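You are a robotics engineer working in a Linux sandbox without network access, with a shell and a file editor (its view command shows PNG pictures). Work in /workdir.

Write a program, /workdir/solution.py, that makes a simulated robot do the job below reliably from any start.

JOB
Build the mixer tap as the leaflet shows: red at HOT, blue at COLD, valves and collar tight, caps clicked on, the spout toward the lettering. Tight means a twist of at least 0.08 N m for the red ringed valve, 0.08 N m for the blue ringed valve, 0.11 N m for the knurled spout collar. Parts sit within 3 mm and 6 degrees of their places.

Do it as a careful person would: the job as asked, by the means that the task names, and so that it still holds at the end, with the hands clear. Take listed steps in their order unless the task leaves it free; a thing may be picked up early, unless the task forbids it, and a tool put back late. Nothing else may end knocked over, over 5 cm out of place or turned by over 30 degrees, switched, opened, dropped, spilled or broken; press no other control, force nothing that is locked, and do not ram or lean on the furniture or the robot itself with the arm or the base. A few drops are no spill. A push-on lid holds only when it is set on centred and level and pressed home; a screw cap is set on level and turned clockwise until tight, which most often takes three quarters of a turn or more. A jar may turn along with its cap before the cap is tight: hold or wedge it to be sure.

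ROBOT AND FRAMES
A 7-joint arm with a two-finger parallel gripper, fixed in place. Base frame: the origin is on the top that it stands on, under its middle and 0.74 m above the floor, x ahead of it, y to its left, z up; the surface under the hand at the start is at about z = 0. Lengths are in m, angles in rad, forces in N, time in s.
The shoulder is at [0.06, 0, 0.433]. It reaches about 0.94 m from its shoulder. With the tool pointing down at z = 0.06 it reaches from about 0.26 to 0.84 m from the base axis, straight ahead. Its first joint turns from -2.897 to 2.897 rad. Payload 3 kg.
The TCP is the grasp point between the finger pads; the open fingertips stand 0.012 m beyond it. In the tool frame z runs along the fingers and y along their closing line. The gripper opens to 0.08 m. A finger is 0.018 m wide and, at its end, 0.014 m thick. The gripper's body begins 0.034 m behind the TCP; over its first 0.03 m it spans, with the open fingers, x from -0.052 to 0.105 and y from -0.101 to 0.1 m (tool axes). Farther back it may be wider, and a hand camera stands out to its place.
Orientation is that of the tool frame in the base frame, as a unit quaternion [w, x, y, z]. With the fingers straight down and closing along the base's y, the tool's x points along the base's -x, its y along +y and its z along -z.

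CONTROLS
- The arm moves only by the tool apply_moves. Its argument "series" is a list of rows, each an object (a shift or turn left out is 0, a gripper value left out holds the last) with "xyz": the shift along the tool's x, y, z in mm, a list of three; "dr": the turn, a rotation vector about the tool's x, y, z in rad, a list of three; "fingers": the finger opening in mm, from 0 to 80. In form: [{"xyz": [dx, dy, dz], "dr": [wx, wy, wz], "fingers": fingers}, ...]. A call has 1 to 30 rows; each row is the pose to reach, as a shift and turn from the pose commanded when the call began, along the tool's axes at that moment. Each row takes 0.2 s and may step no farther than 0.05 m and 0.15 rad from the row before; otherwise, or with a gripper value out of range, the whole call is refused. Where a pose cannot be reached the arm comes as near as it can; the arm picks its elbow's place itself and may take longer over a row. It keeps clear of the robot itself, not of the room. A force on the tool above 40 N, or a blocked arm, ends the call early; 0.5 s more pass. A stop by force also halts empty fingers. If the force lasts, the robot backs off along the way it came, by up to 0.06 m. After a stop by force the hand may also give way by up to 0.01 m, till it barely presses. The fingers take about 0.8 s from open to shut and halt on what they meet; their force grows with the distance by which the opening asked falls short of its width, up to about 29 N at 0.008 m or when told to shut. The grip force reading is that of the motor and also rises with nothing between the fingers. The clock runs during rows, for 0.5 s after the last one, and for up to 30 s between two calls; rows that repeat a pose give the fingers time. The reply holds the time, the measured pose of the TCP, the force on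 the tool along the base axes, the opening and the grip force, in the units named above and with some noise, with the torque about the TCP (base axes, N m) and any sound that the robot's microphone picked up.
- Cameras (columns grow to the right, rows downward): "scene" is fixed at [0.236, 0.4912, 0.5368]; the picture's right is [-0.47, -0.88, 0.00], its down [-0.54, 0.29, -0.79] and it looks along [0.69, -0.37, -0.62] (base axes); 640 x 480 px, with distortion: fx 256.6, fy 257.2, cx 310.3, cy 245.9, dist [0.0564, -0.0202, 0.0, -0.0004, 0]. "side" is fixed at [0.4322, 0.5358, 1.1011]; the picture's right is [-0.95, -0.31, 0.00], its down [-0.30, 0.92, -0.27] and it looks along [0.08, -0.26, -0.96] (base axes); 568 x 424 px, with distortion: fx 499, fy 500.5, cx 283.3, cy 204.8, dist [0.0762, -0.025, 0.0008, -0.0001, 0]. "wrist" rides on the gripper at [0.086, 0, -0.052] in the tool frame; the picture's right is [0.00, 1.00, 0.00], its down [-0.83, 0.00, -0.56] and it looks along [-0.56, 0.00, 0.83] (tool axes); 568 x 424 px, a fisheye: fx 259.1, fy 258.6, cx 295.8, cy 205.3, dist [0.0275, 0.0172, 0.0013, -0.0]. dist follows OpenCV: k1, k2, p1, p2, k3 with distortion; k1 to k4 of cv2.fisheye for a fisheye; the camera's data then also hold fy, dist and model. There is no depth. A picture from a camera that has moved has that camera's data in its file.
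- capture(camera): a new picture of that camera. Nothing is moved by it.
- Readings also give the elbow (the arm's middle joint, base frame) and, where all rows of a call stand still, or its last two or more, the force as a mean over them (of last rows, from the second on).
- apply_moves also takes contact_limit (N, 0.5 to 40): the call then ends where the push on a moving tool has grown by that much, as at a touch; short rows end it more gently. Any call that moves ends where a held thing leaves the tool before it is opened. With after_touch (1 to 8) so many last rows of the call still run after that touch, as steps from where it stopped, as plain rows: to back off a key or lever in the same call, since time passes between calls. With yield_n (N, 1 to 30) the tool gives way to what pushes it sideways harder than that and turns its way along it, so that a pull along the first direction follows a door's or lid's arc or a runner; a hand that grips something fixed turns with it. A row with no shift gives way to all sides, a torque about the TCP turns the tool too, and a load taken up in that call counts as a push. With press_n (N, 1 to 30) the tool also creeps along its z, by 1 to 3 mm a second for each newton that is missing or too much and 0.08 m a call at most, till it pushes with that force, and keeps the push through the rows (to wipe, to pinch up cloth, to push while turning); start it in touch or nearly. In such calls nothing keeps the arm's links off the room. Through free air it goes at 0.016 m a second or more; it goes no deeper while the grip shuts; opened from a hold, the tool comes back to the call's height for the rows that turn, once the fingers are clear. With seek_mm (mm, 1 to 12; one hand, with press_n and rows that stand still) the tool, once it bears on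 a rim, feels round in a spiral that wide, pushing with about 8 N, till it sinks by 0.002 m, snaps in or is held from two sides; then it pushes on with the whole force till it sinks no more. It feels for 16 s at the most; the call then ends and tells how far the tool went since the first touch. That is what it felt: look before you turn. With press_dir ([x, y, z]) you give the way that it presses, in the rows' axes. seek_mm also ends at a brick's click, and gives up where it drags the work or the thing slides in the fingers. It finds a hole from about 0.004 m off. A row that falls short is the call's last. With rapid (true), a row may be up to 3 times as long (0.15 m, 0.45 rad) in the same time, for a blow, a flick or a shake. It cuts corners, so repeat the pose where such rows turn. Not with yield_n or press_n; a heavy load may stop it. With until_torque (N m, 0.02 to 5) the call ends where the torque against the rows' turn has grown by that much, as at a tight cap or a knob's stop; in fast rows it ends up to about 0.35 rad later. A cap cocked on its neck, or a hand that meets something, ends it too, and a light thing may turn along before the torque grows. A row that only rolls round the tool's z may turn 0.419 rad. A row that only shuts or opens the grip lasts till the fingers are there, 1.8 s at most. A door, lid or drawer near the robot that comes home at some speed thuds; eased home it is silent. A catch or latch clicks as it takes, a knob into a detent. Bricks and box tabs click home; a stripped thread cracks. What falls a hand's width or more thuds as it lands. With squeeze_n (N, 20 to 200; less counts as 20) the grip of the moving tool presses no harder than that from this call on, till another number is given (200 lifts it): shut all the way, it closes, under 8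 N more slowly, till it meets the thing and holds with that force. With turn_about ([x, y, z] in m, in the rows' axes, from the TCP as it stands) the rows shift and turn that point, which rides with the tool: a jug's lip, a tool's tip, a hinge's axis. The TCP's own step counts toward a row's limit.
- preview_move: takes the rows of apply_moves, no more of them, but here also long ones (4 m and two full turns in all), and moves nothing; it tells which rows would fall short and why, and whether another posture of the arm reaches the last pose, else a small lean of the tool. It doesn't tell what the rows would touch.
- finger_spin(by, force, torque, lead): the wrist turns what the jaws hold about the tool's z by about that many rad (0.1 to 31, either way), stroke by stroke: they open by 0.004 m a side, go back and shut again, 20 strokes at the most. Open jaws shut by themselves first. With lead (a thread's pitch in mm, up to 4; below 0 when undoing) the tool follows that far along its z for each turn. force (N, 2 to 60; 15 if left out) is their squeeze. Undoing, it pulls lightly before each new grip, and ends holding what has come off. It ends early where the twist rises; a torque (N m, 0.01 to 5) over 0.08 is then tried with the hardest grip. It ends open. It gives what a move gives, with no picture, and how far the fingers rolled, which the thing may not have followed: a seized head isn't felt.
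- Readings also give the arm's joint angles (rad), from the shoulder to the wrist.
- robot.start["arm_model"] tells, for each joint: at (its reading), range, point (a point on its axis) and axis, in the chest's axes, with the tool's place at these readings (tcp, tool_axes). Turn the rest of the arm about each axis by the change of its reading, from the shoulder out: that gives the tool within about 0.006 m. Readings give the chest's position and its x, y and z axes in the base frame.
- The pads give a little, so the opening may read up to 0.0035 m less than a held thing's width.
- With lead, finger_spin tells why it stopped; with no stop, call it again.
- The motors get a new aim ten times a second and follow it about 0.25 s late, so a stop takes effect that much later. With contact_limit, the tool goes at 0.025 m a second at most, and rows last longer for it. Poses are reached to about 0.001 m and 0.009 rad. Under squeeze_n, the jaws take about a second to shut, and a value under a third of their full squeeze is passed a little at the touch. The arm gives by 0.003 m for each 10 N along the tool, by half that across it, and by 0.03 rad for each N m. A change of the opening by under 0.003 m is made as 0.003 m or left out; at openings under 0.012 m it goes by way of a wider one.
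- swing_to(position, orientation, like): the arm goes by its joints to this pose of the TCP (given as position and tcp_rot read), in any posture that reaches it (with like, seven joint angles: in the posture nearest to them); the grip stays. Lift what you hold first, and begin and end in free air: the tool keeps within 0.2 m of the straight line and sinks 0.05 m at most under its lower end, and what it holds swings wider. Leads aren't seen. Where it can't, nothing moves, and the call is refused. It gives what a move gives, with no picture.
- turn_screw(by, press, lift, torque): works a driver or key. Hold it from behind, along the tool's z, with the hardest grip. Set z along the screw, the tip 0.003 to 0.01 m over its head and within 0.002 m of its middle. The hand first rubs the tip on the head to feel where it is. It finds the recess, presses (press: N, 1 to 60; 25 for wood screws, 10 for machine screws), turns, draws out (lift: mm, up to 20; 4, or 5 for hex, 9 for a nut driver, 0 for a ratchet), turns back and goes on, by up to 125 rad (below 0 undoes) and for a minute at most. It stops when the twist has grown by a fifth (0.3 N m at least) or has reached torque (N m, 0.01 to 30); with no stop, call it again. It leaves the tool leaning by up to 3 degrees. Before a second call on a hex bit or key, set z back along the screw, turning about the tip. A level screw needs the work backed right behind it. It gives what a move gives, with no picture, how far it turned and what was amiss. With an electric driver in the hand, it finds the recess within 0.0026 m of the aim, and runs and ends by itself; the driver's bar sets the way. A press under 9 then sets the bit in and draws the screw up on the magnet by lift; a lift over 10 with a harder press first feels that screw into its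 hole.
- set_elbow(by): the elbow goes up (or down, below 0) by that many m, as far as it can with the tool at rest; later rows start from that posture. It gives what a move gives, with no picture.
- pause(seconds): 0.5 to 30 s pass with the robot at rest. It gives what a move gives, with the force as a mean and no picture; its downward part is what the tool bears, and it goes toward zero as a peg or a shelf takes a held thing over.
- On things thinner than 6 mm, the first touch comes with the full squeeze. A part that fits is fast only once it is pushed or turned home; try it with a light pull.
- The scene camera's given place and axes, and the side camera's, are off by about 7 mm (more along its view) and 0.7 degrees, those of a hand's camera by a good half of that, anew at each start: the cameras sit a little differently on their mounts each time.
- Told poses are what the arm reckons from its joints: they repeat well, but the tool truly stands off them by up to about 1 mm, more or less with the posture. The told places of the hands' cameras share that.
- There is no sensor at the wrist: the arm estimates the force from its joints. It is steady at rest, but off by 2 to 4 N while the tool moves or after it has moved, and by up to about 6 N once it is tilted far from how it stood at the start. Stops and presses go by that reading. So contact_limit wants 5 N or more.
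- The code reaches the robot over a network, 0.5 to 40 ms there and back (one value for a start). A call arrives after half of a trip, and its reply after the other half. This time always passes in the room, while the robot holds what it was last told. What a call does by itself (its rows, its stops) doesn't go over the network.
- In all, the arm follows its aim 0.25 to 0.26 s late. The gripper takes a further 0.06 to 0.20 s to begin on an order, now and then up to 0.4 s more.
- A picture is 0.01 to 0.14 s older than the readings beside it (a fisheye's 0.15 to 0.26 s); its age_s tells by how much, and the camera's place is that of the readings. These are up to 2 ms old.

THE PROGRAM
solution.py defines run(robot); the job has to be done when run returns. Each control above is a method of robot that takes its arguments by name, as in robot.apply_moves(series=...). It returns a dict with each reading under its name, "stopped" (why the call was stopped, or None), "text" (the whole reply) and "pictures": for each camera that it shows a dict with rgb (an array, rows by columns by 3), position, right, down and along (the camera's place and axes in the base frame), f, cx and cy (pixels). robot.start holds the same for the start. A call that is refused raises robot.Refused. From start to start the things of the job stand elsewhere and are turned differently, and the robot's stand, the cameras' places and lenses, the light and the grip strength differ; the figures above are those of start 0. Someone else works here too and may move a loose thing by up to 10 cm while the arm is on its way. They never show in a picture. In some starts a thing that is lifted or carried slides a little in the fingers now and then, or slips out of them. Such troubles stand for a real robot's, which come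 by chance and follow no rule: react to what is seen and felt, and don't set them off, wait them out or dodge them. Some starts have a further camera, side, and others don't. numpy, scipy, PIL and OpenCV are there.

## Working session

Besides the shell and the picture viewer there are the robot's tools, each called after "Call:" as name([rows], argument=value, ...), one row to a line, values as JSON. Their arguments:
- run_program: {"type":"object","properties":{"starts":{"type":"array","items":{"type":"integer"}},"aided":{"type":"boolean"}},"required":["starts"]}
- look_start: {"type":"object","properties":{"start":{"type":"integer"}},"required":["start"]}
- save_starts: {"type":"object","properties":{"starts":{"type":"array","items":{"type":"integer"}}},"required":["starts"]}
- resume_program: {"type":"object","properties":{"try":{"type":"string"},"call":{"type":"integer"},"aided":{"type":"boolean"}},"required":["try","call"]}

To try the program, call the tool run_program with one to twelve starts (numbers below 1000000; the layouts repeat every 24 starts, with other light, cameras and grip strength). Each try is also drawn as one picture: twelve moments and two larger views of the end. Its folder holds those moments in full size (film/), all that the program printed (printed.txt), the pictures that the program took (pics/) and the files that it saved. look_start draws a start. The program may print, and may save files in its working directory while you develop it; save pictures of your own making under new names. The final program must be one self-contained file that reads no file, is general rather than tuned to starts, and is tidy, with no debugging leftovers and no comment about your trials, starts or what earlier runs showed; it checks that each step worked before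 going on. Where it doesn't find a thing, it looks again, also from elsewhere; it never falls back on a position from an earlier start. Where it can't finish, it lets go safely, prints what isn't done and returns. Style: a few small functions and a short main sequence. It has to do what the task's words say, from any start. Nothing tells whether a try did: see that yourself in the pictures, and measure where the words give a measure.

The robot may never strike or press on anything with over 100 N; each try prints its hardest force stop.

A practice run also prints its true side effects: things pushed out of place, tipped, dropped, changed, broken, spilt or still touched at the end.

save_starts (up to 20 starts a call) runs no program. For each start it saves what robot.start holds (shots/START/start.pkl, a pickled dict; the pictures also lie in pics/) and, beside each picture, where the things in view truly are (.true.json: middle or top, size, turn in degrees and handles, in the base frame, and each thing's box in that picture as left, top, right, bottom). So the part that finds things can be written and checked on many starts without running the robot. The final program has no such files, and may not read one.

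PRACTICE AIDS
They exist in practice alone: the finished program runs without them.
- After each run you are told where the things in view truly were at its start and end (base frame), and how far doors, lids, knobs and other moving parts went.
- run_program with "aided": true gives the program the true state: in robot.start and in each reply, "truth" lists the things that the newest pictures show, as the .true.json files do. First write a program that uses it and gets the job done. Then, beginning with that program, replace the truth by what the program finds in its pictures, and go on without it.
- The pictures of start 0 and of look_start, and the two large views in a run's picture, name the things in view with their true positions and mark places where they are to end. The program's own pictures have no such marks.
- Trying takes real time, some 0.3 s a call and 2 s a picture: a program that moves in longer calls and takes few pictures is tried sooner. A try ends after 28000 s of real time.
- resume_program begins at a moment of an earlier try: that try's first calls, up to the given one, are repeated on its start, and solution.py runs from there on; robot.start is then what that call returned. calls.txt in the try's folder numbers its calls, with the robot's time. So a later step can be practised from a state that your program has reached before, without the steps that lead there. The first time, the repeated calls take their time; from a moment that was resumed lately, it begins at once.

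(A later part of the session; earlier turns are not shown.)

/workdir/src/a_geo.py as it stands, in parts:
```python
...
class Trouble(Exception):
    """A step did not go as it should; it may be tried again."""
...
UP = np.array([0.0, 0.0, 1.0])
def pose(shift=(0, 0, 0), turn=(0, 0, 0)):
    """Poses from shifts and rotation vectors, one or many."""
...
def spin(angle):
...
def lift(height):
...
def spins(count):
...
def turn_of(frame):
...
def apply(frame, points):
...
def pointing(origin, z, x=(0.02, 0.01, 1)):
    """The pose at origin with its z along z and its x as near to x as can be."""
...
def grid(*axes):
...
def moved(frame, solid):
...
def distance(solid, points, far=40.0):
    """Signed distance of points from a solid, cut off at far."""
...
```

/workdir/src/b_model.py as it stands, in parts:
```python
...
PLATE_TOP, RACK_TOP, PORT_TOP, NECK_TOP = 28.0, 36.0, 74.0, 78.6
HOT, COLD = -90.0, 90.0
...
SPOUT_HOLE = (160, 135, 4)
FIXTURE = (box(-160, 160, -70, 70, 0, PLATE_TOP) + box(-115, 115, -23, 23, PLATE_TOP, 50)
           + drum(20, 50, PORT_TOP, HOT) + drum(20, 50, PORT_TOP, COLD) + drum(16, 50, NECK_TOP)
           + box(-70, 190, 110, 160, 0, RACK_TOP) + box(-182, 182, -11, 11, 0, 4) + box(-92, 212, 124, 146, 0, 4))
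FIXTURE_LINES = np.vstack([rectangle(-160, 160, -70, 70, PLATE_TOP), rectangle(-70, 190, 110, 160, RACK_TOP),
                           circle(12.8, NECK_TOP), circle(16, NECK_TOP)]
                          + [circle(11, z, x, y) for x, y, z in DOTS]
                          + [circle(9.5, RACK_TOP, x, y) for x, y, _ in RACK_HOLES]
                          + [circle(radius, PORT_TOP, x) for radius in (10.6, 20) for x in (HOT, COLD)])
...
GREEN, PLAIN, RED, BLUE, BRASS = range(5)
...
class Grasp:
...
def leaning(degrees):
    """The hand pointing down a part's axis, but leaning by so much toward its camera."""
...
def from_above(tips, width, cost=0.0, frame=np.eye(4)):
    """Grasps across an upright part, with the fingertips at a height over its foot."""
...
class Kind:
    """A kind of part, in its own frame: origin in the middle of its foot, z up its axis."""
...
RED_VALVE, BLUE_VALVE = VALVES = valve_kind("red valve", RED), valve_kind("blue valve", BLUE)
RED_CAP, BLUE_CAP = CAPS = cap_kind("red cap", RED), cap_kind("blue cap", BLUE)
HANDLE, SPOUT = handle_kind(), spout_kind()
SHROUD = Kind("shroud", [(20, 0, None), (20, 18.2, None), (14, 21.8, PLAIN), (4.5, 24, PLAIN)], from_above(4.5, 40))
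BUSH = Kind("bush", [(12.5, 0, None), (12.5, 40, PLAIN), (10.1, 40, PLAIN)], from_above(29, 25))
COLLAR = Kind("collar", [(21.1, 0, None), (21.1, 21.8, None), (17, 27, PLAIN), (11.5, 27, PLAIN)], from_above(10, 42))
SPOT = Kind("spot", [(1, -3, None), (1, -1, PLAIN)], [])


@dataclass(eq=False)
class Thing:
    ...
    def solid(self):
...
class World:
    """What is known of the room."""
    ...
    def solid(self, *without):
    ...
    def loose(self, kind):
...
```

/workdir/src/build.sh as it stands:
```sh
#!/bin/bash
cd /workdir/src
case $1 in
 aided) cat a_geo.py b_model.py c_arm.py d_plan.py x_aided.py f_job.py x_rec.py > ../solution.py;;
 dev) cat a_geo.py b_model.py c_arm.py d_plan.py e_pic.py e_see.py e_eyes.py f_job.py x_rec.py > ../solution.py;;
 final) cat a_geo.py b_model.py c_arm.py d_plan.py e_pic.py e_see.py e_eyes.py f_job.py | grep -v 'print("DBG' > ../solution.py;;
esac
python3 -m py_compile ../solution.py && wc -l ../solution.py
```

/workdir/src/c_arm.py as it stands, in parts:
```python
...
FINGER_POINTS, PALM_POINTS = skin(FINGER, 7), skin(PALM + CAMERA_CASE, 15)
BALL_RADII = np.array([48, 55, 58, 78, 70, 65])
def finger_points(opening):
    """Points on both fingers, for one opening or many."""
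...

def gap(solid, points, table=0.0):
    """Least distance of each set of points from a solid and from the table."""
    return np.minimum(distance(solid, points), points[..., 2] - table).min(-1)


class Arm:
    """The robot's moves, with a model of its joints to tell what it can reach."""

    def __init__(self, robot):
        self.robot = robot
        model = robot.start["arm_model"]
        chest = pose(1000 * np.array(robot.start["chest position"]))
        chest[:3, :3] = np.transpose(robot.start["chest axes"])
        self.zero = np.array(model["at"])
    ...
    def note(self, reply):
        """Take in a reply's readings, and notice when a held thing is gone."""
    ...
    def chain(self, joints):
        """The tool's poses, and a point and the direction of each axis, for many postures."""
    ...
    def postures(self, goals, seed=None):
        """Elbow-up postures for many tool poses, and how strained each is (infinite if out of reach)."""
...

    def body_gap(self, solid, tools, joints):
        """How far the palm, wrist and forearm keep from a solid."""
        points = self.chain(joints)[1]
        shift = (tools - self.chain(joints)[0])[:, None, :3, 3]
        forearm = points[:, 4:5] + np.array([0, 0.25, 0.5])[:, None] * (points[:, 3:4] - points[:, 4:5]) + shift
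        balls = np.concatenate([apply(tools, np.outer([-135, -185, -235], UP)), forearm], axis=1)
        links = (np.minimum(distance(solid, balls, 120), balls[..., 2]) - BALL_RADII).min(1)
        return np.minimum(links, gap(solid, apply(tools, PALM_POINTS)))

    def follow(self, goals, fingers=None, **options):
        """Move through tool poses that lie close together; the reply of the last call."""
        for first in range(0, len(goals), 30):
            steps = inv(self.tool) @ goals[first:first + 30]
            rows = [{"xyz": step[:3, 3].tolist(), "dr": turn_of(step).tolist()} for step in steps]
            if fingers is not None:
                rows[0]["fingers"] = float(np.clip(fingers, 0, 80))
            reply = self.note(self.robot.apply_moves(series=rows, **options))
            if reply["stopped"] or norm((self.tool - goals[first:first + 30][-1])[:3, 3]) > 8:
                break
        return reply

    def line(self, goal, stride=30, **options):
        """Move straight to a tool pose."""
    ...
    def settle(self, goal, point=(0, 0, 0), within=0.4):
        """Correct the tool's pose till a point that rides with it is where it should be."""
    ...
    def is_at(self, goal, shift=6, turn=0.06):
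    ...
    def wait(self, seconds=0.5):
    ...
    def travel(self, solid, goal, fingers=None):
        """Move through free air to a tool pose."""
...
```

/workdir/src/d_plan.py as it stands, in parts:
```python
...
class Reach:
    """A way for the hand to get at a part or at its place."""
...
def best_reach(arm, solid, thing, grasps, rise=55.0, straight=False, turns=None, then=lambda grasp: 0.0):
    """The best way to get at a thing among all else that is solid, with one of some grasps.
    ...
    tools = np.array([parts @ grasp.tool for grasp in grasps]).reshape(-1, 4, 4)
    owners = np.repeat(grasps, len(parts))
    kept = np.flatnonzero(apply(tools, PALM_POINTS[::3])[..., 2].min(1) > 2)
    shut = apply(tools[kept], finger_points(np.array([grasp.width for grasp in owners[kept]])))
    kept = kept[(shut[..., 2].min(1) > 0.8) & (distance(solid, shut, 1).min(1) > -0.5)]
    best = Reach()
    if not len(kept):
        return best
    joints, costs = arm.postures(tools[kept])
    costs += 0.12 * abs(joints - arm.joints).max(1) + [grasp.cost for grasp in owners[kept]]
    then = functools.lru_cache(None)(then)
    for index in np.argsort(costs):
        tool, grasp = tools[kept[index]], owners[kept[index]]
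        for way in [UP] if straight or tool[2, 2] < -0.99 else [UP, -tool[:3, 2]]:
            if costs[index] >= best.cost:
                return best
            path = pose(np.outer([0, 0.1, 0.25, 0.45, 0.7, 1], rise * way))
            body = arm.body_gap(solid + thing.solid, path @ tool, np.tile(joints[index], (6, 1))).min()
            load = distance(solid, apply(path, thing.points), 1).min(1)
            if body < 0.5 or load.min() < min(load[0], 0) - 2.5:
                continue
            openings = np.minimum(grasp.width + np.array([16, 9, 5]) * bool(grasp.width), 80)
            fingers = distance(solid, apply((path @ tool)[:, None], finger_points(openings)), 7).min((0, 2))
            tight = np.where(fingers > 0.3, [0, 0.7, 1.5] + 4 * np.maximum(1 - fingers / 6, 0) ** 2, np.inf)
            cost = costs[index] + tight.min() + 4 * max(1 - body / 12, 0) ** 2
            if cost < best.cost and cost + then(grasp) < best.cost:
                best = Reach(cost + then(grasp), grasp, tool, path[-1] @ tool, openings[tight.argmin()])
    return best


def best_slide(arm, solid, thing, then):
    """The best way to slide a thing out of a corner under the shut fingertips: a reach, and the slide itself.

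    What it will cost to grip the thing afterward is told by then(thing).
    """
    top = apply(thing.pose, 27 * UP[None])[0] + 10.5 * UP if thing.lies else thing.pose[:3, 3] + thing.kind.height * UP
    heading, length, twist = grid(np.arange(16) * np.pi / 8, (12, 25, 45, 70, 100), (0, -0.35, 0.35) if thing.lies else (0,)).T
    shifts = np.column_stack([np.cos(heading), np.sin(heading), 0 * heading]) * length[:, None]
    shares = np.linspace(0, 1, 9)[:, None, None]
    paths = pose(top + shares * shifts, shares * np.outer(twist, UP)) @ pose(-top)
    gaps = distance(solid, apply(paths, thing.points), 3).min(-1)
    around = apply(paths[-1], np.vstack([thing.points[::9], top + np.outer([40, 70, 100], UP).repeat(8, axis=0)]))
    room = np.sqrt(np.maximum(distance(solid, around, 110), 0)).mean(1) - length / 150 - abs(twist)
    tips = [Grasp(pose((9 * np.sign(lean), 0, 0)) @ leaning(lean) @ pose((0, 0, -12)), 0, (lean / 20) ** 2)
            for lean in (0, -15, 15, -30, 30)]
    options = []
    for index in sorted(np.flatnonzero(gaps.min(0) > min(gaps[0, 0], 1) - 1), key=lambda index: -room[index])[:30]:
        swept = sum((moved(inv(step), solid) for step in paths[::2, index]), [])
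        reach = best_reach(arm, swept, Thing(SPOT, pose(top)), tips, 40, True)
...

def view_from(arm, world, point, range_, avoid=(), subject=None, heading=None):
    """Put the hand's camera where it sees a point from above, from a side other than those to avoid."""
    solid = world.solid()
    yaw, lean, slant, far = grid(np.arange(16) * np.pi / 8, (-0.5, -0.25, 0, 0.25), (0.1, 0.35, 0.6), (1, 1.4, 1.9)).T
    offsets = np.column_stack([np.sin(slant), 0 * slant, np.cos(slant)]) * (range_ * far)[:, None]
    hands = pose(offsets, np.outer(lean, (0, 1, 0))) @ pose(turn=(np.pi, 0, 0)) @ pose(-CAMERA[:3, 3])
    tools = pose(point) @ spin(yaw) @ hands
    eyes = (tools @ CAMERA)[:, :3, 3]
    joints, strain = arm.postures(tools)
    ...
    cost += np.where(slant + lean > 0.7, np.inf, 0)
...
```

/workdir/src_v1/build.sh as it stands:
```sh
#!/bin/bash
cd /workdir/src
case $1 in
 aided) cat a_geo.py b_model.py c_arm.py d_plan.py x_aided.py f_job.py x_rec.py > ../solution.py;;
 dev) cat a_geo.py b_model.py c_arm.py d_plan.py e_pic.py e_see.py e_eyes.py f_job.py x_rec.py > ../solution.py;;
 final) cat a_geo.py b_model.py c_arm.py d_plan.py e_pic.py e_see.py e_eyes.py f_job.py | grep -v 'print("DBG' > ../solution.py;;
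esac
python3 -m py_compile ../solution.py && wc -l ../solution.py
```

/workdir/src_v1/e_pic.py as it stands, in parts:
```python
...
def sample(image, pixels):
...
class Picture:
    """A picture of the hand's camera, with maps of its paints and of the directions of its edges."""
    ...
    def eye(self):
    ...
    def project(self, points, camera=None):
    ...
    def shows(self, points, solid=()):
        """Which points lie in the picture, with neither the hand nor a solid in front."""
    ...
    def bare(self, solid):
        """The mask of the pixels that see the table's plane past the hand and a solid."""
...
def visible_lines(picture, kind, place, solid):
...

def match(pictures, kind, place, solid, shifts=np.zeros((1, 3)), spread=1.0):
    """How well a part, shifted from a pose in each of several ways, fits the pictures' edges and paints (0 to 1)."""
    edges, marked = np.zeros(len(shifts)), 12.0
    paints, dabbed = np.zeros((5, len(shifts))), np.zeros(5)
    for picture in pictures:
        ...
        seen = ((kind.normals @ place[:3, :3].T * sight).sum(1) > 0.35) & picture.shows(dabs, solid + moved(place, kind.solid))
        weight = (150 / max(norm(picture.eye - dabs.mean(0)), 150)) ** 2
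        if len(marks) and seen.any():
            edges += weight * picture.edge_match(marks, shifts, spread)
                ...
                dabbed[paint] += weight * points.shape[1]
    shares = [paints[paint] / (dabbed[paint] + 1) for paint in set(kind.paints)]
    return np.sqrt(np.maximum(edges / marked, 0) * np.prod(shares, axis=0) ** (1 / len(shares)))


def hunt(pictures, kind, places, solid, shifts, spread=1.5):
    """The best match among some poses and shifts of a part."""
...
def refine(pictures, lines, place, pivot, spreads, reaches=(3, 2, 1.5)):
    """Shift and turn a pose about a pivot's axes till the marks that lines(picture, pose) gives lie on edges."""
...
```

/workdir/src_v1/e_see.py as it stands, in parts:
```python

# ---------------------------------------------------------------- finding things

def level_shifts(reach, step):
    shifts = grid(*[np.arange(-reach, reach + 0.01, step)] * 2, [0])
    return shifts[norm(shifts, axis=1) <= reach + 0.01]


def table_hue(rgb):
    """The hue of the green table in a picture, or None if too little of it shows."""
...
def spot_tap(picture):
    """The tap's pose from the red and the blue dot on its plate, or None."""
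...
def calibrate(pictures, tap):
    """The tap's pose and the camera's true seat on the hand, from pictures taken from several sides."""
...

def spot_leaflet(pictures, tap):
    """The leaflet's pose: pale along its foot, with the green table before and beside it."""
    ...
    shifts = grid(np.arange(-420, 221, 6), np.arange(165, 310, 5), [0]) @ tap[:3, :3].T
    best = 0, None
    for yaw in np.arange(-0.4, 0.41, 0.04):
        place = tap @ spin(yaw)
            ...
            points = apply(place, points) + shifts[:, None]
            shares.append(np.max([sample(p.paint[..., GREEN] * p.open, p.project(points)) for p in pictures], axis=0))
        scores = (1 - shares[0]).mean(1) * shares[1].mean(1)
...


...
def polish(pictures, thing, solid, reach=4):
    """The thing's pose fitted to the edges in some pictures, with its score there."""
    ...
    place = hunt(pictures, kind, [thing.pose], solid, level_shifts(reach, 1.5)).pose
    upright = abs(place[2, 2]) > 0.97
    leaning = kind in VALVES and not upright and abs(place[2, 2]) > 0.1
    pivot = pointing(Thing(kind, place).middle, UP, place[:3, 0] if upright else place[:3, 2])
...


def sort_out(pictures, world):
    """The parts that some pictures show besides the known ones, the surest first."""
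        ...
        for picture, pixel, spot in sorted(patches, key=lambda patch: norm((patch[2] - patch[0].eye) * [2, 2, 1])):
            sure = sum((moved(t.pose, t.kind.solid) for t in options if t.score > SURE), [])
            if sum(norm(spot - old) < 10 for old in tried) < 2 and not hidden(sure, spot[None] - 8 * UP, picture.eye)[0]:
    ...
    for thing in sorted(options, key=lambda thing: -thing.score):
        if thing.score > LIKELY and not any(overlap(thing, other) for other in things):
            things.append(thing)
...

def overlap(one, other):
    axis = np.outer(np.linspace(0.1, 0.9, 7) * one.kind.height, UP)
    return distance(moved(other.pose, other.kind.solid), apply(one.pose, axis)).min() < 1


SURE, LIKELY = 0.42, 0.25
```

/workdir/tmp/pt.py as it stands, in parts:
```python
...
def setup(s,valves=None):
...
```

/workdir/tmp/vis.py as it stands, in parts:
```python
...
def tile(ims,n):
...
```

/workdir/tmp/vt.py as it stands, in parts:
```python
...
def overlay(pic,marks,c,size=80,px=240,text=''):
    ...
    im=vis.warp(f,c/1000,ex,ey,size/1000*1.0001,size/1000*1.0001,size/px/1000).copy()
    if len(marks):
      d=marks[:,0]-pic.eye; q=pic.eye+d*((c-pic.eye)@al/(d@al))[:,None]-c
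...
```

```bash
cd /workdir && python3 - <<'EOF'
p='/workdir/src/c_arm.py'; s=open(p).read()
s=s.replace('''class Arm:''','''def tightness(gaps, wanted):
    """The cost of keeping less of a gap than is wanted."""
    return np.where(gaps > 0.4, 4 * np.maximum(1 - gaps / wanted, 0) ** 2, np.inf)


class Arm:''')
a=s.index("    def body_gap("); b=s.index("    def follow(")
s=s[:a]+'''    def body_gap(self, solid, tools, joints):
        """How far the palm, wrist and forearm keep from a solid, at tool poses near those of some postures."""
        posed, points, _ = self.chain(joints)
        forearm = points[:, 4:5] + np.array([0, 0.25, 0.5])[:, None] * (points[:, 3:4] - points[:, 4:5])
        balls = np.concatenate([apply(tools, np.outer([-135, -185, -235], UP)), forearm + (tools - posed)[:, None, :3, 3]], axis=1)
        links = (np.minimum(distance(solid, balls, 100), balls[..., 2]) - BALL_RADII).min(1)
        return np.minimum(links, gap(solid, apply(tools, PALM_POINTS)))

    def costs(self, solid, tools, opening):
        """How awkward it is to stand at each of some tool poses (infinite where it can't be done)."""
        costs = tightness(distance(solid, apply(tools, finger_points(opening)), 6).min(1), 6)
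        free = np.isfinite(costs)
        if free.any():
            joints, strain = self.postures(tools[free])
            costs[free] += strain + tightness(self.body_gap(solid, tools[free], joints), 12) + 0.05 * abs(joints - self.joints).max(1)
        return costs

'''+s[b:]
s=s.replace("return np.minimum(distance(solid, points), points[..., 2] - table).min(-1)","return np.minimum(distance(solid, points, 22), points[..., 2]).min(-1)").replace("def gap(solid, points, table=0.0):","def gap(solid, points):")
open(p,'w').write(s)

p='/workdir/src/d_plan.py'; s=open(p).read()
a=s.index("    joints, costs = arm.postures(tools[kept])"); b=s.index("def view_from")
s=s[:a]+'''    joints, costs = arm.postures(tools[kept])
    costs += 0.12 * abs(joints - arm.joints).max(1) + [grasp.cost for grasp in owners[kept]]
    floors = costs + tightness(arm.body_gap(solid + thing.solid, tools[kept], joints), 12)
    then = functools.lru_cache(None)(then)
    for index in np.argsort(floors):
        if floors[index] >= best.cost:
            break
        tool, grasp = tools[kept[index]], owners[kept[index]]
        for way in [UP] if straight or tool[2, 2] < -0.99 else [UP, -tool[:3, 2]]:
            path = pose(np.outer([0, 0.1, 0.25, 0.45, 0.7, 1], rise * way))
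            openings = np.minimum(grasp.width + np.array([16, 9, 5]), 80)
            fingers = distance(solid, apply((path @ tool)[:, None], finger_points(openings)), 6).min((0, 2))
            tight = tightness(fingers, 6) + [0, 0.7, 1.5]
            if floors[index] + tight.min() < best.cost:
                body = arm.body_gap(solid + thing.solid, path @ tool, np.tile(joints[index], (6, 1))).min()
                load = distance(solid, apply(path, thing.points), 1).min(1)
                cost = costs[index] + tight.min() + tightness(body, 12)
                if load.min() > min(load[0], 0) - 2.5 and cost < best.cost and cost + then(grasp) < best.cost:
                    best = Reach(cost + then(grasp), grasp, tool, path[-1] @ tool, openings[tight.argmin()])
    return best


def fingertip_reaches(arm, solid, top):
    """The easiest tool poses that set the shut fingertips on a point, with their costs."""
    leans = np.radians(grid(*[(0, -15, 15, -30, 30)] * 2))
    lowest = np.column_stack([9 * np.sign(leans[:, 1]), 14 * np.sign(leans[:, 0]), np.full(len(leans), 12)])
    tips = pose(turn=np.column_stack([leans, 0 * leans[:, 0]])) @ leaning(0) @ pose(-lowest)
    tools = (pose(top) @ spins(24)[:, None] @ tips).reshape(-1, 4, 4)
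    extra = np.tile(4 * (leans ** 2).sum(1) + 0.4 * (leans != 0).sum(1), 24)
    costs = extra + np.maximum(arm.costs(solid, tools, 0), arm.costs(solid, lift(40) @ tools, 0))
    order = np.argsort(costs)[:min(np.isfinite(costs).sum(), 50)]
    return tools[order], extra[order], costs[order]


def best_slide(arm, solid, thing, then):
    """The best way to slide a thing out of a corner under the fingertips: a reach, and the slide itself.

    What it will cost to grip the thing afterward is told by then(thing).
    """
    top = apply(thing.pose, 27 * UP[None])[0] + 10.5 * UP if thing.lies else thing.pose[:3, 3] + thing.kind.height * UP
    moves = grid(np.arange(16) * np.pi / 8, (0, 12, 25, 45, 70, 100), (0, -0.2, 0.2, -0.4, 0.4) if thing.lies else (0,))
    heading, length, twist = moves[(moves[:, 1] > 0) | (moves[:, 0] == 0)].T
    shifts = np.column_stack([np.cos(heading), np.sin(heading), 0 * heading]) * length[:, None]
    shares = np.linspace(0, 1, 10)[:, None, None]
    paths = pose(top + shares * shifts, shares * np.outer(twist, UP)) @ pose(-top)
    gaps = distance(solid, apply(paths, thing.points), 3).min(-1)
    around = apply(paths[-1], np.vstack([thing.points[::9], top + np.outer([40, 70, 100], UP).repeat(8, axis=0)]))
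    gains = np.sqrt(np.maximum(distance(solid, around, 110), 0)).mean(1)
    gains -= gains[0] + length / 400 + abs(twist) / 10
    free = np.flatnonzero((gaps.min(0) > min(gaps[0, 0], 1) - 1) & (length + abs(twist) > 0))
    tools, extra, at_start = fingertip_reaches(arm, solid, top)
    options = []
    for index in sorted(free, key=lambda index: -gains[index])[:80 * bool(len(tools))]:
        costs = np.max([at_start] + [extra + arm.costs(solid, step @ tools, 0) for step in paths[3::3, index]], axis=0)
        if np.isfinite(costs.min()):
            after = min(then(Thing(thing.kind, paths[-1, index] @ thing.pose)), 20 if gains[index] > 0.1 else np.inf)
            tool = tools[costs.argmin()]
            options.append((Reach(costs.min() + after + 0.1 * len(options), None, tool, lift(40) @ tool), paths[-1, index]))
            if min(reach.cost for reach, _ in options) < 4 + len(options) / 2:
                break
    return min(options, key=lambda option: option[0].cost, default=(Reach(), None))


'''+s[b:]
open(p,'w').write(s)
p='/workdir/src/b_model.py'; s=open(p).read()
s=s.replace('''SPOT = Kind("spot", [(1, -3, None), (1, -1, PLAIN)], [])\n''','\n').replace("from_above(10, 42))\n\n\n\n","from_above(10, 42))\n\n\n")
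open(p,'w').write(s)
EOF
cd tmp && cat > pt2.py <<'EOF'
from pt import *
def solve(s,v):
    arm,w=setup(s,v); log=[]; V=[w.loose(k)[0] for k in VALVES]; t0=time.time(); worst=0
    C=lambda t,x: best_reach(arm,w.solid(t),x,x.kind.holds if x.lies else x.kind.grasps).cost
    for t in sorted(V,key=lambda t:C(t,t)):
        for n in range(5):
            if t not in w.things: break
            cost=lambda x: C(t,x)
            c=cost(t); opts=[(c,'take')]
            if c>6 and abs(t.pose[2,2])<.1:
                    r,m=best_slide(arm,w.solid(t),t,cost); opts.append((r.cost+1,'tslide'))
            c,what=min(opts)
            if not np.isfinite(c): log.append('STUCK'); worst=99; w.things.remove(t); break
            log.append(f'{t.kind.name[0]}:{what} {c:.1f}')
            if what=='take': w.things.remove(t); worst=max(worst,c)
            else:
                a=t.middle; t.pose=m@t.pose; log[-1]+=f"{np.round(w.tap[:3,:3].T@(t.middle-a))[:2]}{turn_of(m)[2]:.1f}t{np.degrees(np.arccos(min(-r.tool[2,2],1))):.0f}"
                low=apply(r.tool,finger_points(0)); low=low[low[:,2]<low[:,2].min()+.01].mean(0); assert norm(low-apply(inv(m)@t.pose,27*UP[None])[0]-10.5*UP)<1.5,low
        else: log.append('LOOP'); worst=99
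    return worst,log,time.time()-t0
if __name__=='__main__':
  for a in sys.argv[1:]:
    s,v=map(int,(a+','+a).split(',')[:2]); worst,log,dt=solve(s,v); print(a,round(dt),*log,flush=True)
EOF
python3 pt2.py 1 2 3 4 6 8 10 > p1.txt 2>&1 & python3 pt2.py 11 12 13 18 19 20 22 > p2.txt 2>&1; wait; cat p1.txt p2.txt
```

```text
1 5 r:tslide 5.7[-11.   5.]-0.2t0 r:take 3.7 b:tslide 6.4[-70.  -0.]-0.4t0 b:take 1.9
2 10 b:take 7.0 r:tslide 10.7[-45.   0.]0.4t15 r:take 5.8
3 1 b:take 2.6 r:tslide 1.3[-92.  38.]0.4t0 r:take 0.2
4 2 r:take 3.2 b:tslide 5.9[-42.  17.]0.4t0 b:take 1.9
6 3 r:tslide 1.2[-92.  38.]0.0t0 r:take 0.2 b:tslide 5.1[11. -5.]0.2t0 b:take 4.0
8 2 r:tslide 3.9[-100.    0.]0.0t0 r:take 2.8 b:tslide 3.0[-100.   -0.]-0.4t0 b:take 1.8
10 2 b:take 2.5 r:tslide 3.1[-9.  8.]0.4t0 r:take 2.0
11 1 r:take 4.7 b:take 5.6
12 2 b:take 2.2 r:tslide 7.2[25.  0.]-0.4t0 r:take 3.3
13 3 r:take 2.6 b:tslide 5.6[ 5. 11.]0.4t15 b:take 3.6
18 1 b:take 3.8 r:take 2.5
19 2 r:take 2.6 b:tslide 4.0[38. 92.]0.0t21 b:take 0.6
20 0 r:take 4.8 b:take 4.7
22 4 r:take 4.9 b:take 6.7
```

```bash
cd /workdir/tmp && (nice python3 pt2.py $(python3 -c "
import random; random.seed(1); print(*[f'{random.randrange(24)},{v}' for v in list(range(24))*4])") > cross.txt 2>&1 &) ; cd /workdir && python3 - <<'EOF'
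p='/workdir/src/e_pic.py'; s=open(p).read()
s=s.replace('''    edges, marked = np.zeros(len(shifts)), 12.0
''','''    edges, marked = np.zeros(len(shifts)), 12.0
''')
s=s.replace('''        weight = (150 / max(norm(picture.eye - dabs.mean(0)), 150)) ** 2
        if len(marks) and seen.any():''','''        weight = (150 / max(norm(picture.eye - place[:3, 3]), 150)) ** 2
        if len(marks) and (seen.any() or not painted):''')
s=s.replace('''def match(pictures, kind, place, solid, shifts=np.zeros((1, 3)), spread=1.0):''','''def match(pictures, kind, place, solid, shifts=np.zeros((1, 3)), spread=1.0, painted=True):''')
s=s.replace('''    shares = [paints[paint] / (dabbed[paint] + 1) for paint in set(kind.paints)]
''','''    shares = [paints[paint] / (dabbed[paint] + 1) for paint in set(kind.paints)] if painted and kind is not SPOUT else [0.8]
''').replace("if len(marks) and (seen.any() or not painted):","if len(marks):")
open(p,'w').write(s)
p='/workdir/src/e_see.py'; s=open(p).read()
s=s.replace("\n\nSURE, LIKELY = 0.42, 0.25\n","").replace('''finding things

''','''finding things

SURE, LIKELY = 0.42, 0.25         # scores of a match


''',1)
s=s.replace("not any(overlap(thing, other) for other in things):","not any(overlap(thing, other) for other in things + world.things):")
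s=s.replace("sum((moved(t.pose, t.kind.solid) for t in options if t.score > SURE), [])","sum((thing.solid for thing in options if thing.score > SURE), [])").replace("distance(moved(other.pose, other.kind.solid), apply(one.pose, axis))","distance(other.solid, apply(one.pose, axis))")
s=s.replace('''    upright = abs(place[2, 2]) > 0.97
''','''    upright = not thing.lies
''')
s=s.replace("def spot_leaflet(pictures, tap):","def spot_leaflet(pictures, tap):").replace('''    best = 0, None
    for yaw in np.arange(-0.4''','''    tables = [picture.paint[..., GREEN] * picture.bare(moved(tap, FIXTURE)) for picture in pictures]
    best = 0, None
    for yaw in np.arange(-0.4''').replace("sample(p.paint[..., GREEN] * p.open, p.project(points)) for p in pictures]","sample(table, p.project(points)) for table, p in zip(tables, pictures)]")
open(p,'w').write(s)
EOF
cat > src/e_eyes.py <<'EOF'


def spot_held(picture, kind, tool, grasp):
    """The grasp by which a part now sits in the fingers, near the one last known, and how well that matches."""
    shifts = grid(np.arange(-9, 9.1, 0.75), (-1, 0, 1), np.arange(-9, 12.1, 0.75))
    best = 0, tool @ inv(grasp)
    for tilt in np.array([0, -1, 1, -2, 2, -3, 3, -4, 4]) * (0.02 if kind is SPOUT else 0.08):
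        place = tool @ pose(turn=(0, tilt, 0)) @ inv(grasp)
        scores = match([picture], kind, place, [], shifts @ tool[:3, :3].T, painted=kind in VALVES + CAPS)
        scores -= 0.02 * np.log1p(norm(shifts, axis=1)) + 0.03 * np.sqrt(abs(tilt) / 0.08)
        best = max(best, (scores.max(), pose(tool[:3, :3] @ shifts[scores.argmax()]) @ place), key=lambda option: option[0])
    spreads = [1, 1, 1, 0.04, 0.02, 0.02] if kind is SPOUT else [1, 1, 1, 0.01, 0.02, 0.01]
    place = refine([picture], lambda view, at: visible_lines(view, kind, at, []), best[1], tool, spreads)
    return inv(place) @ tool, match([picture], kind, place, [], painted=kind in VALVES + CAPS)[0]


class Eyes:
    """Keeps what is known of the room up to date, through the hand's camera."""

    AROUND = [(-270, 120), (-270, -130), (0, -190), (270, -130), (270, 120), (0, 190)]

    def __init__(self, arm, world):
        self.arm, self.world = arm, world
        self.mount, self.green = np.eye(4), table_hue(arm.robot.start["pictures"]["wrist"]["rgb"])

    def look(self):
        self.arm.wait()
        data = self.arm.robot.capture(camera="wrist")["pictures"]["wrist"]
        if self.green is None:
            self.green = table_hue(data["rgb"])
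        return Picture(data, self.mount, 0 if self.green is None else self.green, self.arm.width)

    def look_at(self, point, range_, **wishes):
        """A list with a picture of a point, or an empty one if the camera can't be brought there."""
        try:
            view_from(self.arm, self.world, point, range_, **wishes)
        except Trouble:
            return []
        return [self.look()]

    def on_tap(self, x, y, z=0.0):
        return apply(self.world.tap, np.array([[x, y, z]]))[0]

    def find_tap(self):
        """Find the tap, and with it the camera's true seat on the hand; the pictures taken of it."""
        arm, world = self.arm, self.world
        above = pose(arm.tool[:3, 3] * [0.9, 0.9, 0] + 380 * UP)
        for heading in np.pi * np.array([1, 0.5, 0, 1.5, 1.25, 0.75, 0.25]):
            world.tap = spot_tap(self.look())
            if world.tap is not None:
                break
            arm.travel(world.solid(), above @ spin(heading) @ leaning(-20), fingers=80)
        else:
            raise Trouble("the tap is nowhere to be seen")
        world.things = [Thing(SPOUT, world.tap @ pose(SPOUT_HOLE))]
        world.leaflet = world.tap @ pose((-110, 190, 0))
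        inward, pictures = np.arctan2(*world.tap[1::-1, 3]) + np.pi, []
        for x, heading in ((0, -1.6), (-50, -0.2), (50, 1.5), (0, 3.0)):
            pictures += self.look_at(self.on_tap(x, 20, 40), 190, heading=inward + heading)
        world.tap, self.mount = calibrate(pictures, world.tap)
        world.things = [Thing(SPOUT, world.tap @ pose(SPOUT_HOLE))]
        for picture in pictures:
            picture.pose = picture.told @ self.mount
        return pictures

    def find_all(self):
        pictures = self.find_tap() + self.tour()
        leaflet = spot_leaflet(pictures, self.world.tap)
        if leaflet is not None:
            self.world.leaflet = leaflet
        self.update(pictures)

    def tour(self, spread=1.0, heading=None):
        """Pictures of the table all round the tap."""
        return sum((self.look_at(self.on_tap(x * spread, min(y * spread, 190)), 270, heading=heading) for x, y in self.AROUND), [])

    def update(self, pictures):
        """Correct the loose things that some pictures show, forget those that are gone and add new ones."""
        world = self.world
        for thing in [thing for thing in world.things if not thing.fitted and thing.kind is not SPOUT]:
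            solid, tops = world.solid(thing), thing.points[thing.points[:, 2] > thing.middle[2]]
            views = [picture for picture in pictures if picture.shows(tops, solid).mean() > 0.6
                     and norm(picture.eye - thing.middle) < min(1.4 * picture.eye[2], 400)]
            if views:
                seen = polish(views, thing, solid)
                thing.pose, thing.score = seen.pose, seen.score
                if seen.score < LIKELY:
                    print("DBG gone", thing.kind.name, np.round(thing.middle), round(seen.score, 2))
                    world.things.remove(thing)
        new = sort_out(pictures, world)
        print("DBG new", *[f"{t.kind.name} {np.round(t.middle)} {t.score:.2f};" for t in new]) if new else None
        world.things += new

    def refit(self, thing):
        """Correct a thing's pose from where the hand stands; whether it is there."""
        picture, solid = self.look(), self.world.solid(thing)
        if thing.kind is SPOUT:
            seen = hunt([picture], SPOUT, thing.pose @ spin(np.arange(-0.3, 0.31, 0.02)), solid, level_shifts(2, 1))
            place = refine([picture], lambda view, at: visible_lines(view, SPOUT, at, solid), seen.pose, seen.pose,
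                           [1, 1, 1, 0.015, 0.015, 0.03])
            seen = Thing(SPOUT, place, score=match([picture], SPOUT, place, solid)[0])
        else:
            seen = polish([picture], thing, solid)
        print("DBG refit", thing.kind.name, round(seen.score, 2), np.round(seen.middle - thing.middle, 1))
        if seen.score > LIKELY:
            thing.pose, thing.score = seen.pose, seen.score
        return seen.score > LIKELY

    def in_hand(self, picture):
        """Correct the grasp for how the held part sits in the fingers."""
        arm = self.arm
        grasp, score = spot_held(picture, arm.held.kind, arm.tool, arm.grasp)
        print("DBG hand", round(score, 2), np.round((inv(grasp) - inv(arm.grasp))[:3, 3], 1), np.round(np.degrees(turn_of(inv(grasp) @ arm.grasp)), 1))
        if score > LIKELY:
            arm.grasp = grasp

    def aim(self, picture):
        """The tap's pose as a picture has it, which makes up for the arm's own errors in that posture."""
        world, arm = self.world, self.arm
        held = moved(arm.load, arm.held.kind.solid) if arm.held else []
        parts = [(thing.kind, inv(world.tap) @ thing.pose) for thing in world.things if thing.fitted]

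        def lines(view, tap):
            solid = moved(tap @ inv(world.tap), world.solid()) + held
            marks = np.vstack([FIXTURE_LINES] + [apply(place, kind.lines(apply(inv(tap @ place), view.eye[None])[0]))
                                                 for kind, place in parts])
            return marks[view.shows(apply(tap, marks[:, 0]), solid)]

        pivot = pose(arm.tool[:3, 3] * [1, 1, 0] + 70 * UP)
        tap = refine([picture], lines, world.tap, pivot, [1.5, 1.5, 1, 0.002, 0.002, 0.003], (4, 2, 1.5))
        print("DBG aim", np.round((tap @ inv(world.tap) @ pivot - pivot)[:3, 3], 1))
        return pose((tap @ inv(world.tap) @ pivot - pivot)[:3, 3]) @ world.tap

    def height_of(self, thing):
        """How far a part stands above the pose that it should have on the tap (infinite if it isn't there)."""
        picture, solid = self.look(), self.world.solid(thing)
        place = self.aim(picture) @ inv(self.world.tap) @ thing.pose
        heights = np.arange(-3, 16, 0.5)
        scores = match([picture], thing.kind, place, solid, np.outer(heights, UP), painted=thing.kind in VALVES + CAPS)
        print("DBG height", heights[scores.argmax()], round(scores.max(), 2))
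        return heights[scores.argmax()] if scores.max() > LIKELY else np.inf
EOF
cat > src/f_job.py <<'EOF'


# ---------------------------------------------------------------- the job

@dataclass(eq=False)
class Step:
    """A part and where it goes; the heights are those of its foot."""
    kind: Kind
    x: float
    clear: float                  # it passes over all that is there
    entry: float                  # it meets its seat
    rest: float                   # it has slid on as far as it goes by itself
    home: float                   # it is screwed or pressed home
    torque: float = 0.0           # N m
    y: float = 0.0
    turn: float = 0.0

    def __str__(self):
        return self.kind.name + {HOT: " at HOT", COLD: " at COLD"}.get(self.x, "")


STAGES = [[Step(RED_VALVE, HOT, 74, 74, 60, 54, 0.16), Step(BLUE_VALVE, COLD, 74, 74, 60, 54, 0.16)],
          [Step(SHROUD, x, 123, 102, 74, 74) for x in (HOT, COLD)],
          [Step(HANDLE, x, 123, 123, 98, 98) for x in (HOT, COLD)],
          [Step(RED_CAP, HOT, 123, 123, 118, 116), Step(BLUE_CAP, COLD, 123, 123, 118, 116)],
          [Step(BUSH, 0, 79, 79, 53, 50)],
          [Step(COLLAR, 0, 90, 90, 74, 68, 0.22)],
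          [Step(SPOUT, 0, 95, 95, 63, 63, turn=-np.pi / 2)]]
SPOUT_TO_RACK = Step(SPOUT, SPOUT_HOLE[0], RACK_TOP, RACK_TOP, SPOUT_HOLE[2], SPOUT_HOLE[2], y=SPOUT_HOLE[1])


def shifted(kind, old, new):
    """How far a part has moved, its turn about its axis aside."""
    return norm(apply(old - new, np.outer([0, kind.height], UP)), axis=1).max()


class Fitter:
    """Picks the parts up and fits them."""

    def __init__(self, robot):
        self.robot, self.arm, self.world = robot, Arm(robot), World()
        self.eyes = Eyes(self.arm, self.world)

    def seat(self, step, height):
        return self.world.tap @ pose((step.x, step.y, height), step.turn * UP)

    def placing(self, step, grasp, *without):
        """The best reach that sets a part on its seat with a given grasp."""
        part = Thing(step.kind, self.seat(step, step.rest))
        return best_reach(self.arm, self.world.solid(*without), part, [grasp], step.clear + 22 - step.rest, True)

    def picking(self, step, thing, *without):
        """The best reach for a part with a grasp that it can be fitted with."""
        return best_reach(self.arm, self.world.solid(thing, *without), thing, thing.kind.grasps, straight=thing.kind is SPOUT,
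                          then=lambda grasp: self.placing(step, Grasp(grasp.tool, grasp.width), thing, *without).cost)

    def holding(self, thing, *without):
        """The best reach for a part that is only to be moved."""
        return best_reach(self.arm, self.world.solid(thing, *without), thing, thing.kind.holds if thing.lies else thing.kind.grasps)

    def approach(self, thing, reach):
        """Go to a reach's hover and look; the shift by which the thing lies off its planned place."""
        planned, middle = thing.pose, thing.middle
        self.arm.travel(self.world.solid(), reach.hover, fingers=reach.opening)
        self.arm.fingers(reach.opening)
        if not self.eyes.refit(thing):
            return np.eye(4)
        if shifted(thing.kind, planned, thing.pose) > 4:
            raise Trouble(f"the {thing.kind.name} is not where it was")
        return pose(thing.middle - middle) if thing.kind.symmetry > 1 else thing.pose @ inv(planned)

    def take(self, thing, reach):
        """Grip a thing and lift it."""
        arm, planned = self.arm, thing.pose
        shift = self.approach(thing, reach)
        tool, hover = shift @ reach.tool, shift @ reach.hover
        arm.settle(hover, within=0.7)
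        touched = arm.line(tool, contact_limit=9)["stopped"] and not arm.is_at(tool, 2.5)
        if not touched:
            arm.settle(tool, within=0.7)
            arm.fingers(0)
        print("DBG grip", thing.kind.name, round(arm.width, 1), reach.grasp.width, "cost", round(reach.cost, 1), "tilt", round(np.degrees(np.arccos(-arm.tool[2, 2]))), np.round(arm.joints, 1))
        if touched or abs(arm.width + 1.5 - reach.grasp.width) > 4:
            arm.fingers(reach.opening)
            arm.line(hover)
            raise Trouble(f"the fingers did not get round the {thing.kind.name}")
        arm.grasp = inv(thing.pose) @ arm.tool
        centre = apply(inv(arm.grasp), np.array([[0, 0, arm.grasp[2, 3]]]))[0]
        arm.grasp = arm.grasp @ pose((0, centre[1] * (reach.grasp.width < 60), 0))
        arm.held, arm.held_width = thing, arm.width
        self.world.things.remove(thing)
        arm.line(lift(5) @ arm.tool)
        arm.line(lift(5) @ hover)
        self.eyes.in_hand(self.eyes.look())

    def let_go(self, opening, away):
        arm, thing = self.arm, self.arm.held
        thing.pose, arm.held = arm.load, None
        self.world.things.append(thing)
        arm.fingers(opening)
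        arm.line(away)
        return thing

    def set_aside(self, then=lambda thing: 0.0):
        """Lay the held thing on a free spot; what it will cost to grip it there is told by then(thing)."""
        arm, kind, solid = self.arm, self.arm.held.kind, self.world.solid()
        if kind is SPOUT:
            reach = self.insert(SPOUT_TO_RACK)
            return self.let_go(reach.opening, reach.hover)
        rest, back = pose(), -arm.grasp[:3, 2]
        if kind in VALVES:
            rest = pointing((-34.5, 0, 12), (1, 0, 0), UP) @ spin(-np.arctan2(back[1], back[0]))
        spots = apply(self.world.tap, grid(np.arange(-280, 281, 40), np.arange(-200, 81, 40), [0]))
        room = distance(solid, spots + 10 * UP, 110)
        order = np.argsort(abs(norm(spots - arm.points[0] * [1, 1, 0], axis=1) - 480) / 5 - room)
        options = []
        for spot, yaw in itertools.product(spots[order[:4]], np.arange(8) * np.pi / 4):
            thing = Thing(kind, pose(spot, yaw * UP) @ rest)
            reach = best_reach(arm, solid, thing, [Grasp(arm.grasp, arm.width + 1.5)], 45, True, turns=1)
            if reach.grasp:
                options.append((reach.cost + min(then(thing), 50), reach))
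                if len(options) >= 6 and min(cost for cost, _ in options) < 6:
                    break
        if not options:
            raise Trouble(f"there is no room to put the {kind.name} down")
        reach = min(options, key=lambda option: option[0])[1]
        arm.travel(solid, reach.hover)
        self.eyes.in_hand(self.eyes.look())
        arm.line(lift(-apply(arm.load, kind.points)[:, 2].min()) @ arm.tool, contact_limit=6)
        thing = self.let_go(reach.opening, reach.hover)
        thing.pose = reach.tool @ inv(reach.grasp.tool) if kind not in VALVES else lift(-1.5) @ reach.tool @ inv(reach.grasp.tool)

    def slide(self, thing, reach, move):
        """Drag a thing along the table under the shut fingertips."""
        arm = self.arm
        shift = self.approach(thing, reach)
        tool = shift @ reach.tool
        arm.settle(lift(6) @ tool, within=0.7)
        if arm.line(lift(-5) @ tool, stride=2, contact_limit=5)["stopped"] and arm.is_at(tool, 4):
            arm.line(lift(-1.5) @ shift @ move @ inv(shift) @ arm.tool, stride=4, contact_limit=14)
            thing.pose = move @ thing.pose
        print("DBG slid", np.round(arm.tool[:3, 3] - tool[:3, 3], 1), np.round((move @ tool - tool)[:3, 3], 1))
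        arm.line(lift(40) @ arm.tool)

    def find(self, step):
        """A loose part for a step, just seen from close by."""
        world, eyes = self.world, self.eyes
        if step.kind is SPOUT:
            spout = world.loose(SPOUT)[0]
            view_from(self.arm, world, apply(spout.pose, np.array([[50, 0, 120]]))[0], 220, subject=spout)
            if not eyes.refit(spout):
                raise Trouble("the spout is not in the rack")
            return spout
        for attempt in range(4):
            for _ in range(4):
                loose = world.loose(step.kind)
                if not loose:
                    break
                thing = max(loose, key=lambda thing: (thing.score > SURE, step.x * (inv(world.tap) @ thing.pose)[0, 3]))
                first = eyes.look_at(thing.middle, 150, subject=thing)
                eyes.update(first)
                if thing in world.things and thing.score < SURE + 0.1:
                    eyes.update(first + eyes.look_at(thing.middle, 150, subject=thing, avoid=[picture.eye for picture in first]))
                print("DBG found", thing.kind.name, round(thing.score, 2), np.round(thing.middle))
                if thing in world.things:
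                    return thing
            eyes.update(eyes.tour(1 + 0.2 * attempt, heading=2.0 * attempt if attempt else None))
        raise Trouble(f"the {step.kind.name} is nowhere to be seen")

    def fetch(self, step):
        """Get the step's part into the hand, with a grasp that lets it be fitted."""
        for _ in range(8):
            thing = self.find(step)
            pick = self.picking(step, thing)
            hold = self.holding(thing) if thing.lies else Reach()
            print("DBG plan", round(pick.cost, 1), round(hold.cost, 1))
            if pick.cost < min(hold.cost + 6, 9):
                return self.take(thing, pick)
            if hold.cost > 6 and self.make_room(thing, min(pick.cost, hold.cost)):
                continue
            if pick.cost < hold.cost + 6:
                return self.take(thing, pick)
            if not hold.grasp:
                break
            self.take(thing, hold)
            self.set_aside(lambda laid: self.picking(step, laid).cost)
        raise Trouble(f"there is no room to grip the {step.kind.name}")

    def make_room(self, thing, cost):
        """Move a neighbour away or slide the thing out, if that makes it easier to grip than it is."""
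        world = self.world
        others = [other for other in world.things if other is not thing and not other.fitted and other.kind is not SPOUT]
        for other in sorted(others, key=lambda other: norm(other.middle - thing.middle))[:2]:
            if self.holding(thing, other).cost < min(cost - 3, 6):
                self.eyes.update(self.eyes.look_at(other.middle, 150, subject=other))
                hold = self.holding(other)
                if other in world.things and hold.cost < min(cost - 3, 7):
                    self.take(other, hold)
                    self.set_aside()
                    return True
        if thing.kind in (SPOUT, BUSH) or thing.lies and abs(thing.pose[2, 2]) > 0.1 or thing.kind in VALVES and not thing.lies:
            return False
        reach, move = best_slide(self.arm, world.solid(thing), thing, lambda slid: self.holding(slid, thing).cost)
        print("DBG slide plan", round(reach.cost, 1))
        if reach.cost + 1 < cost:
            self.slide(thing, reach, move)
        return reach.cost + 1 < cost

    def push(self, force, **options):
        down = self.arm.tool[:3, :3].T @ -UP
        return self.arm.note(self.robot.apply_moves(series=[{}] * 8, press_n=force, press_dir=down.tolist(), **options))

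    def insert(self, step):
        """Set the held part on its seat; the reach that it went in by."""
        arm, eyes = self.arm, self.eyes
        for attempt in range(5):
            reach = self.placing(step, Grasp(arm.grasp, arm.width + 1.5))
            if not reach.grasp:
                raise Trouble(f"the {step.kind.name} cannot be fitted the way it is held")
            arm.travel(self.world.solid(), reach.hover)
            picture = eyes.look()
            eyes.in_hand(picture)
            if shifted(step.kind, inv(reach.grasp.tool), inv(arm.grasp)) > 4:
                continue
            seat = eyes.aim(picture) @ inv(self.world.tap) @ reach.tool @ inv(reach.grasp.tool)
            for height in sorted({step.clear, step.entry}, reverse=True):
                above = lift(height + 4 - step.rest) @ seat @ arm.grasp
                arm.settle(above, inv(arm.grasp)[:3, 3])
            arm.line(lift(seat[2, 3] - 1.5 - arm.load[2, 3]) @ arm.tool, stride=3, contact_limit=6)
            print("DBG foot", np.round(inv(seat)[:3] @ arm.load[:, 3], 1), "tilt", round(np.degrees(np.arccos(-arm.tool[2, 2]))), np.round(arm.joints, 1))
            if arm.load[2, 3] > seat[2, 3] + 2.5 and attempt:
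                reply = self.push(9, seek_mm=3)
                print("DBG seek", np.round(inv(seat)[:3] @ arm.load[:, 3], 1), reply["stopped"])
            eyes.in_hand(eyes.look())
            if arm.load[2, 3] < seat[2, 3] + 2.5:
                return reach
            arm.line(lift(step.clear + 22 - arm.load[2, 3]) @ arm.tool)
        raise Trouble(f"the {step.kind.name} does not go on")

    def click(self, step):
        for force in (14, 22, 30):
            reply = self.push(force)
            print("DBG heard", reply.get("heard"), round(self.arm.load[2, 3], 1))
            if "snap" in (reply.get("heard") or ""):
                return
        raise Trouble(f"the {step.kind.name} does not click on")

    def tighten(self, step, thing):
        """Screw a part that stands on its thread down tight."""
        arm, solid = self.arm, self.world.solid(thing)
        grip, width = (27, 42) if step.kind is COLLAR else (36.5, 24)
        tools = lift(grip) @ self.seat(step, step.rest) @ spins(24) @ leaning(0)
        costs = sum(np.minimum(arm.costs(solid, lift(step.home - step.rest) @ tools @ spin(stroke), width + 14), 30)
                    for stroke in (-1.05, -0.5, 0, 0.5, 1.05))
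        tool = tools[np.argmin(costs)]
        arm.travel(self.world.solid(), lift(40) @ tool, fingers=width + 14)
        tool = self.eyes.aim(self.eyes.look()) @ inv(self.world.tap) @ tool
        arm.line(tool, contact_limit=9)
        arm.settle(tool)
        for _ in range(3):
            reply = arm.note(self.robot.finger_spin(by=26, force=15, torque=step.torque, lead=2))
            print("DBG spin", round(costs.min(), 1), reply.get("fingers rolled"), reply.get("strokes"), reply["stopped"] or reply["text"], np.round(arm.tool[2, 3] - grip, 1), np.round(arm.joints, 1))
            if "torque asked" in (reply["stopped"] or ""):
                break
        arm.line(lift(46) @ arm.tool)
        if "torque asked" not in (reply["stopped"] or ""):
            raise Trouble(f"the {step.kind.name} does not get tight")

    def fit(self, step):
        print("DBG ==", step, self.arm.wait()["clock"])
        self.fetch(step)
        reach = self.insert(step)
        if step.kind in CAPS:
            self.click(step)
        thing = self.let_go(reach.opening, lift(20 * (step.kind in VALVES)) @ reach.hover)
        thing.pose, thing.fitted = self.seat(step, step.rest), True
        if step.torque:
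            self.tighten(step, thing)
        thing.pose = self.seat(step, step.home)
        if self.eyes.height_of(thing) > 2.2:
            print("DBG NOT HOME")

    def recover(self):
        """After trouble, get the hand empty and clear."""
        if self.arm.held:
            self.set_aside()
        self.arm.fingers(min(self.arm.width + 14, 80))
        self.arm.line(lift(30) @ self.arm.tool)

    def build(self, todo):
        """Do the steps of one stage, the one whose part is easiest to get at first."""
        ease = {step: min((self.holding(thing).cost for thing in self.world.loose(step.kind)), default=np.inf) for step in todo}
        todo.sort(key=ease.get)
        for _ in range(8):
            try:
                self.fit(todo[0])
                todo.pop(0)
            except Trouble as trouble:
                print("Trying again:", trouble)
                self.recover()
                todo.reverse()
            if not todo:
                return
        raise Trouble("too many tries")


def run(robot):
    fitter, stages = Fitter(robot), [list(stage) for stage in STAGES]
    try:
        fitter.eyes.find_all()
        for stage in stages:
            fitter.build(stage)
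        print("The tap is built.")
    except Trouble as trouble:
        print(f"Stopped: {trouble}. Not done:", ", ".join(str(step) for stage in stages for step in stage))
EOF
cat > src/x_rec.py <<'EOF'


_run = run
def run(robot):
    import pickle, time, traceback, sys, io
    log=[]; t0=time.process_time(); n=[0]
    class Rec:
        def __init__(s): s.start=robot.start; s.Refused=robot.Refused; s.last=robot.start
        def __getattr__(s,name):
            f=getattr(robot,name)
            def g(**k):
                o=f(**k); n[0]+=1
                if name=='capture':
                    fr=sys._getframe(1); tag=[]; E=fr.f_locals.get('self')
                    while fr and len(tag)<5: tag.append(fr.f_code.co_name); fr=fr.f_back
                    st=None
                    if hasattr(E,'world'):
                        a,w=E.arm,E.world; st=dict(tool=a.tool,width=a.width,held=a.held and a.held.kind.name,grasp=a.grasp,tap=w.tap,leaflet=w.leaflet,mount=E.mount,green=E.green,things=[(t.kind.name,t.pose,t.fitted,t.score) for t in w.things],joints=a.joints)
                    log.append(dict(last={a:s.last[a] for a in('position','tcp_rot','width','clock')},truth=o.get('truth'),cam=k['camera'],tag=tag,state=st,call=n[0]))
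                    sys.stdout.write(f'[{len(log)-1}]')
                elif 'position' in o:
                    s.last=o
                    if o.get('heard') and o['heard']!='snap' or (o['stopped'] and name=='apply_moves' and 'as much as was asked' not in o['stopped']): print('DBG event',name,'call',n[0],o['clock'],o.get('heard'),(o['stopped'] or '')[:90],np.round(1000*np.array(o['position'])))
                return o
            return g
    out=sys.stdout; sys.stdout=buf=io.StringIO()
    try: _run(Rec())
    except Exception: traceback.print_exc(file=buf)
    sys.stdout=out; open('log.txt','w').write(buf.getvalue()); pickle.dump(log,open('log.pkl','wb'))
    L=[l.split(']')[-1] if l.startswith('[') else l for l in buf.getvalue().splitlines() if 'DBG' not in l]
    print('\n'.join(L[-4:])[-400:], '| cpu',round(time.process_time()-t0))
EOF
src/build.sh dev; cat tmp/cross.txt | wc -l
```

```text
1468 ../solution.py
0
```

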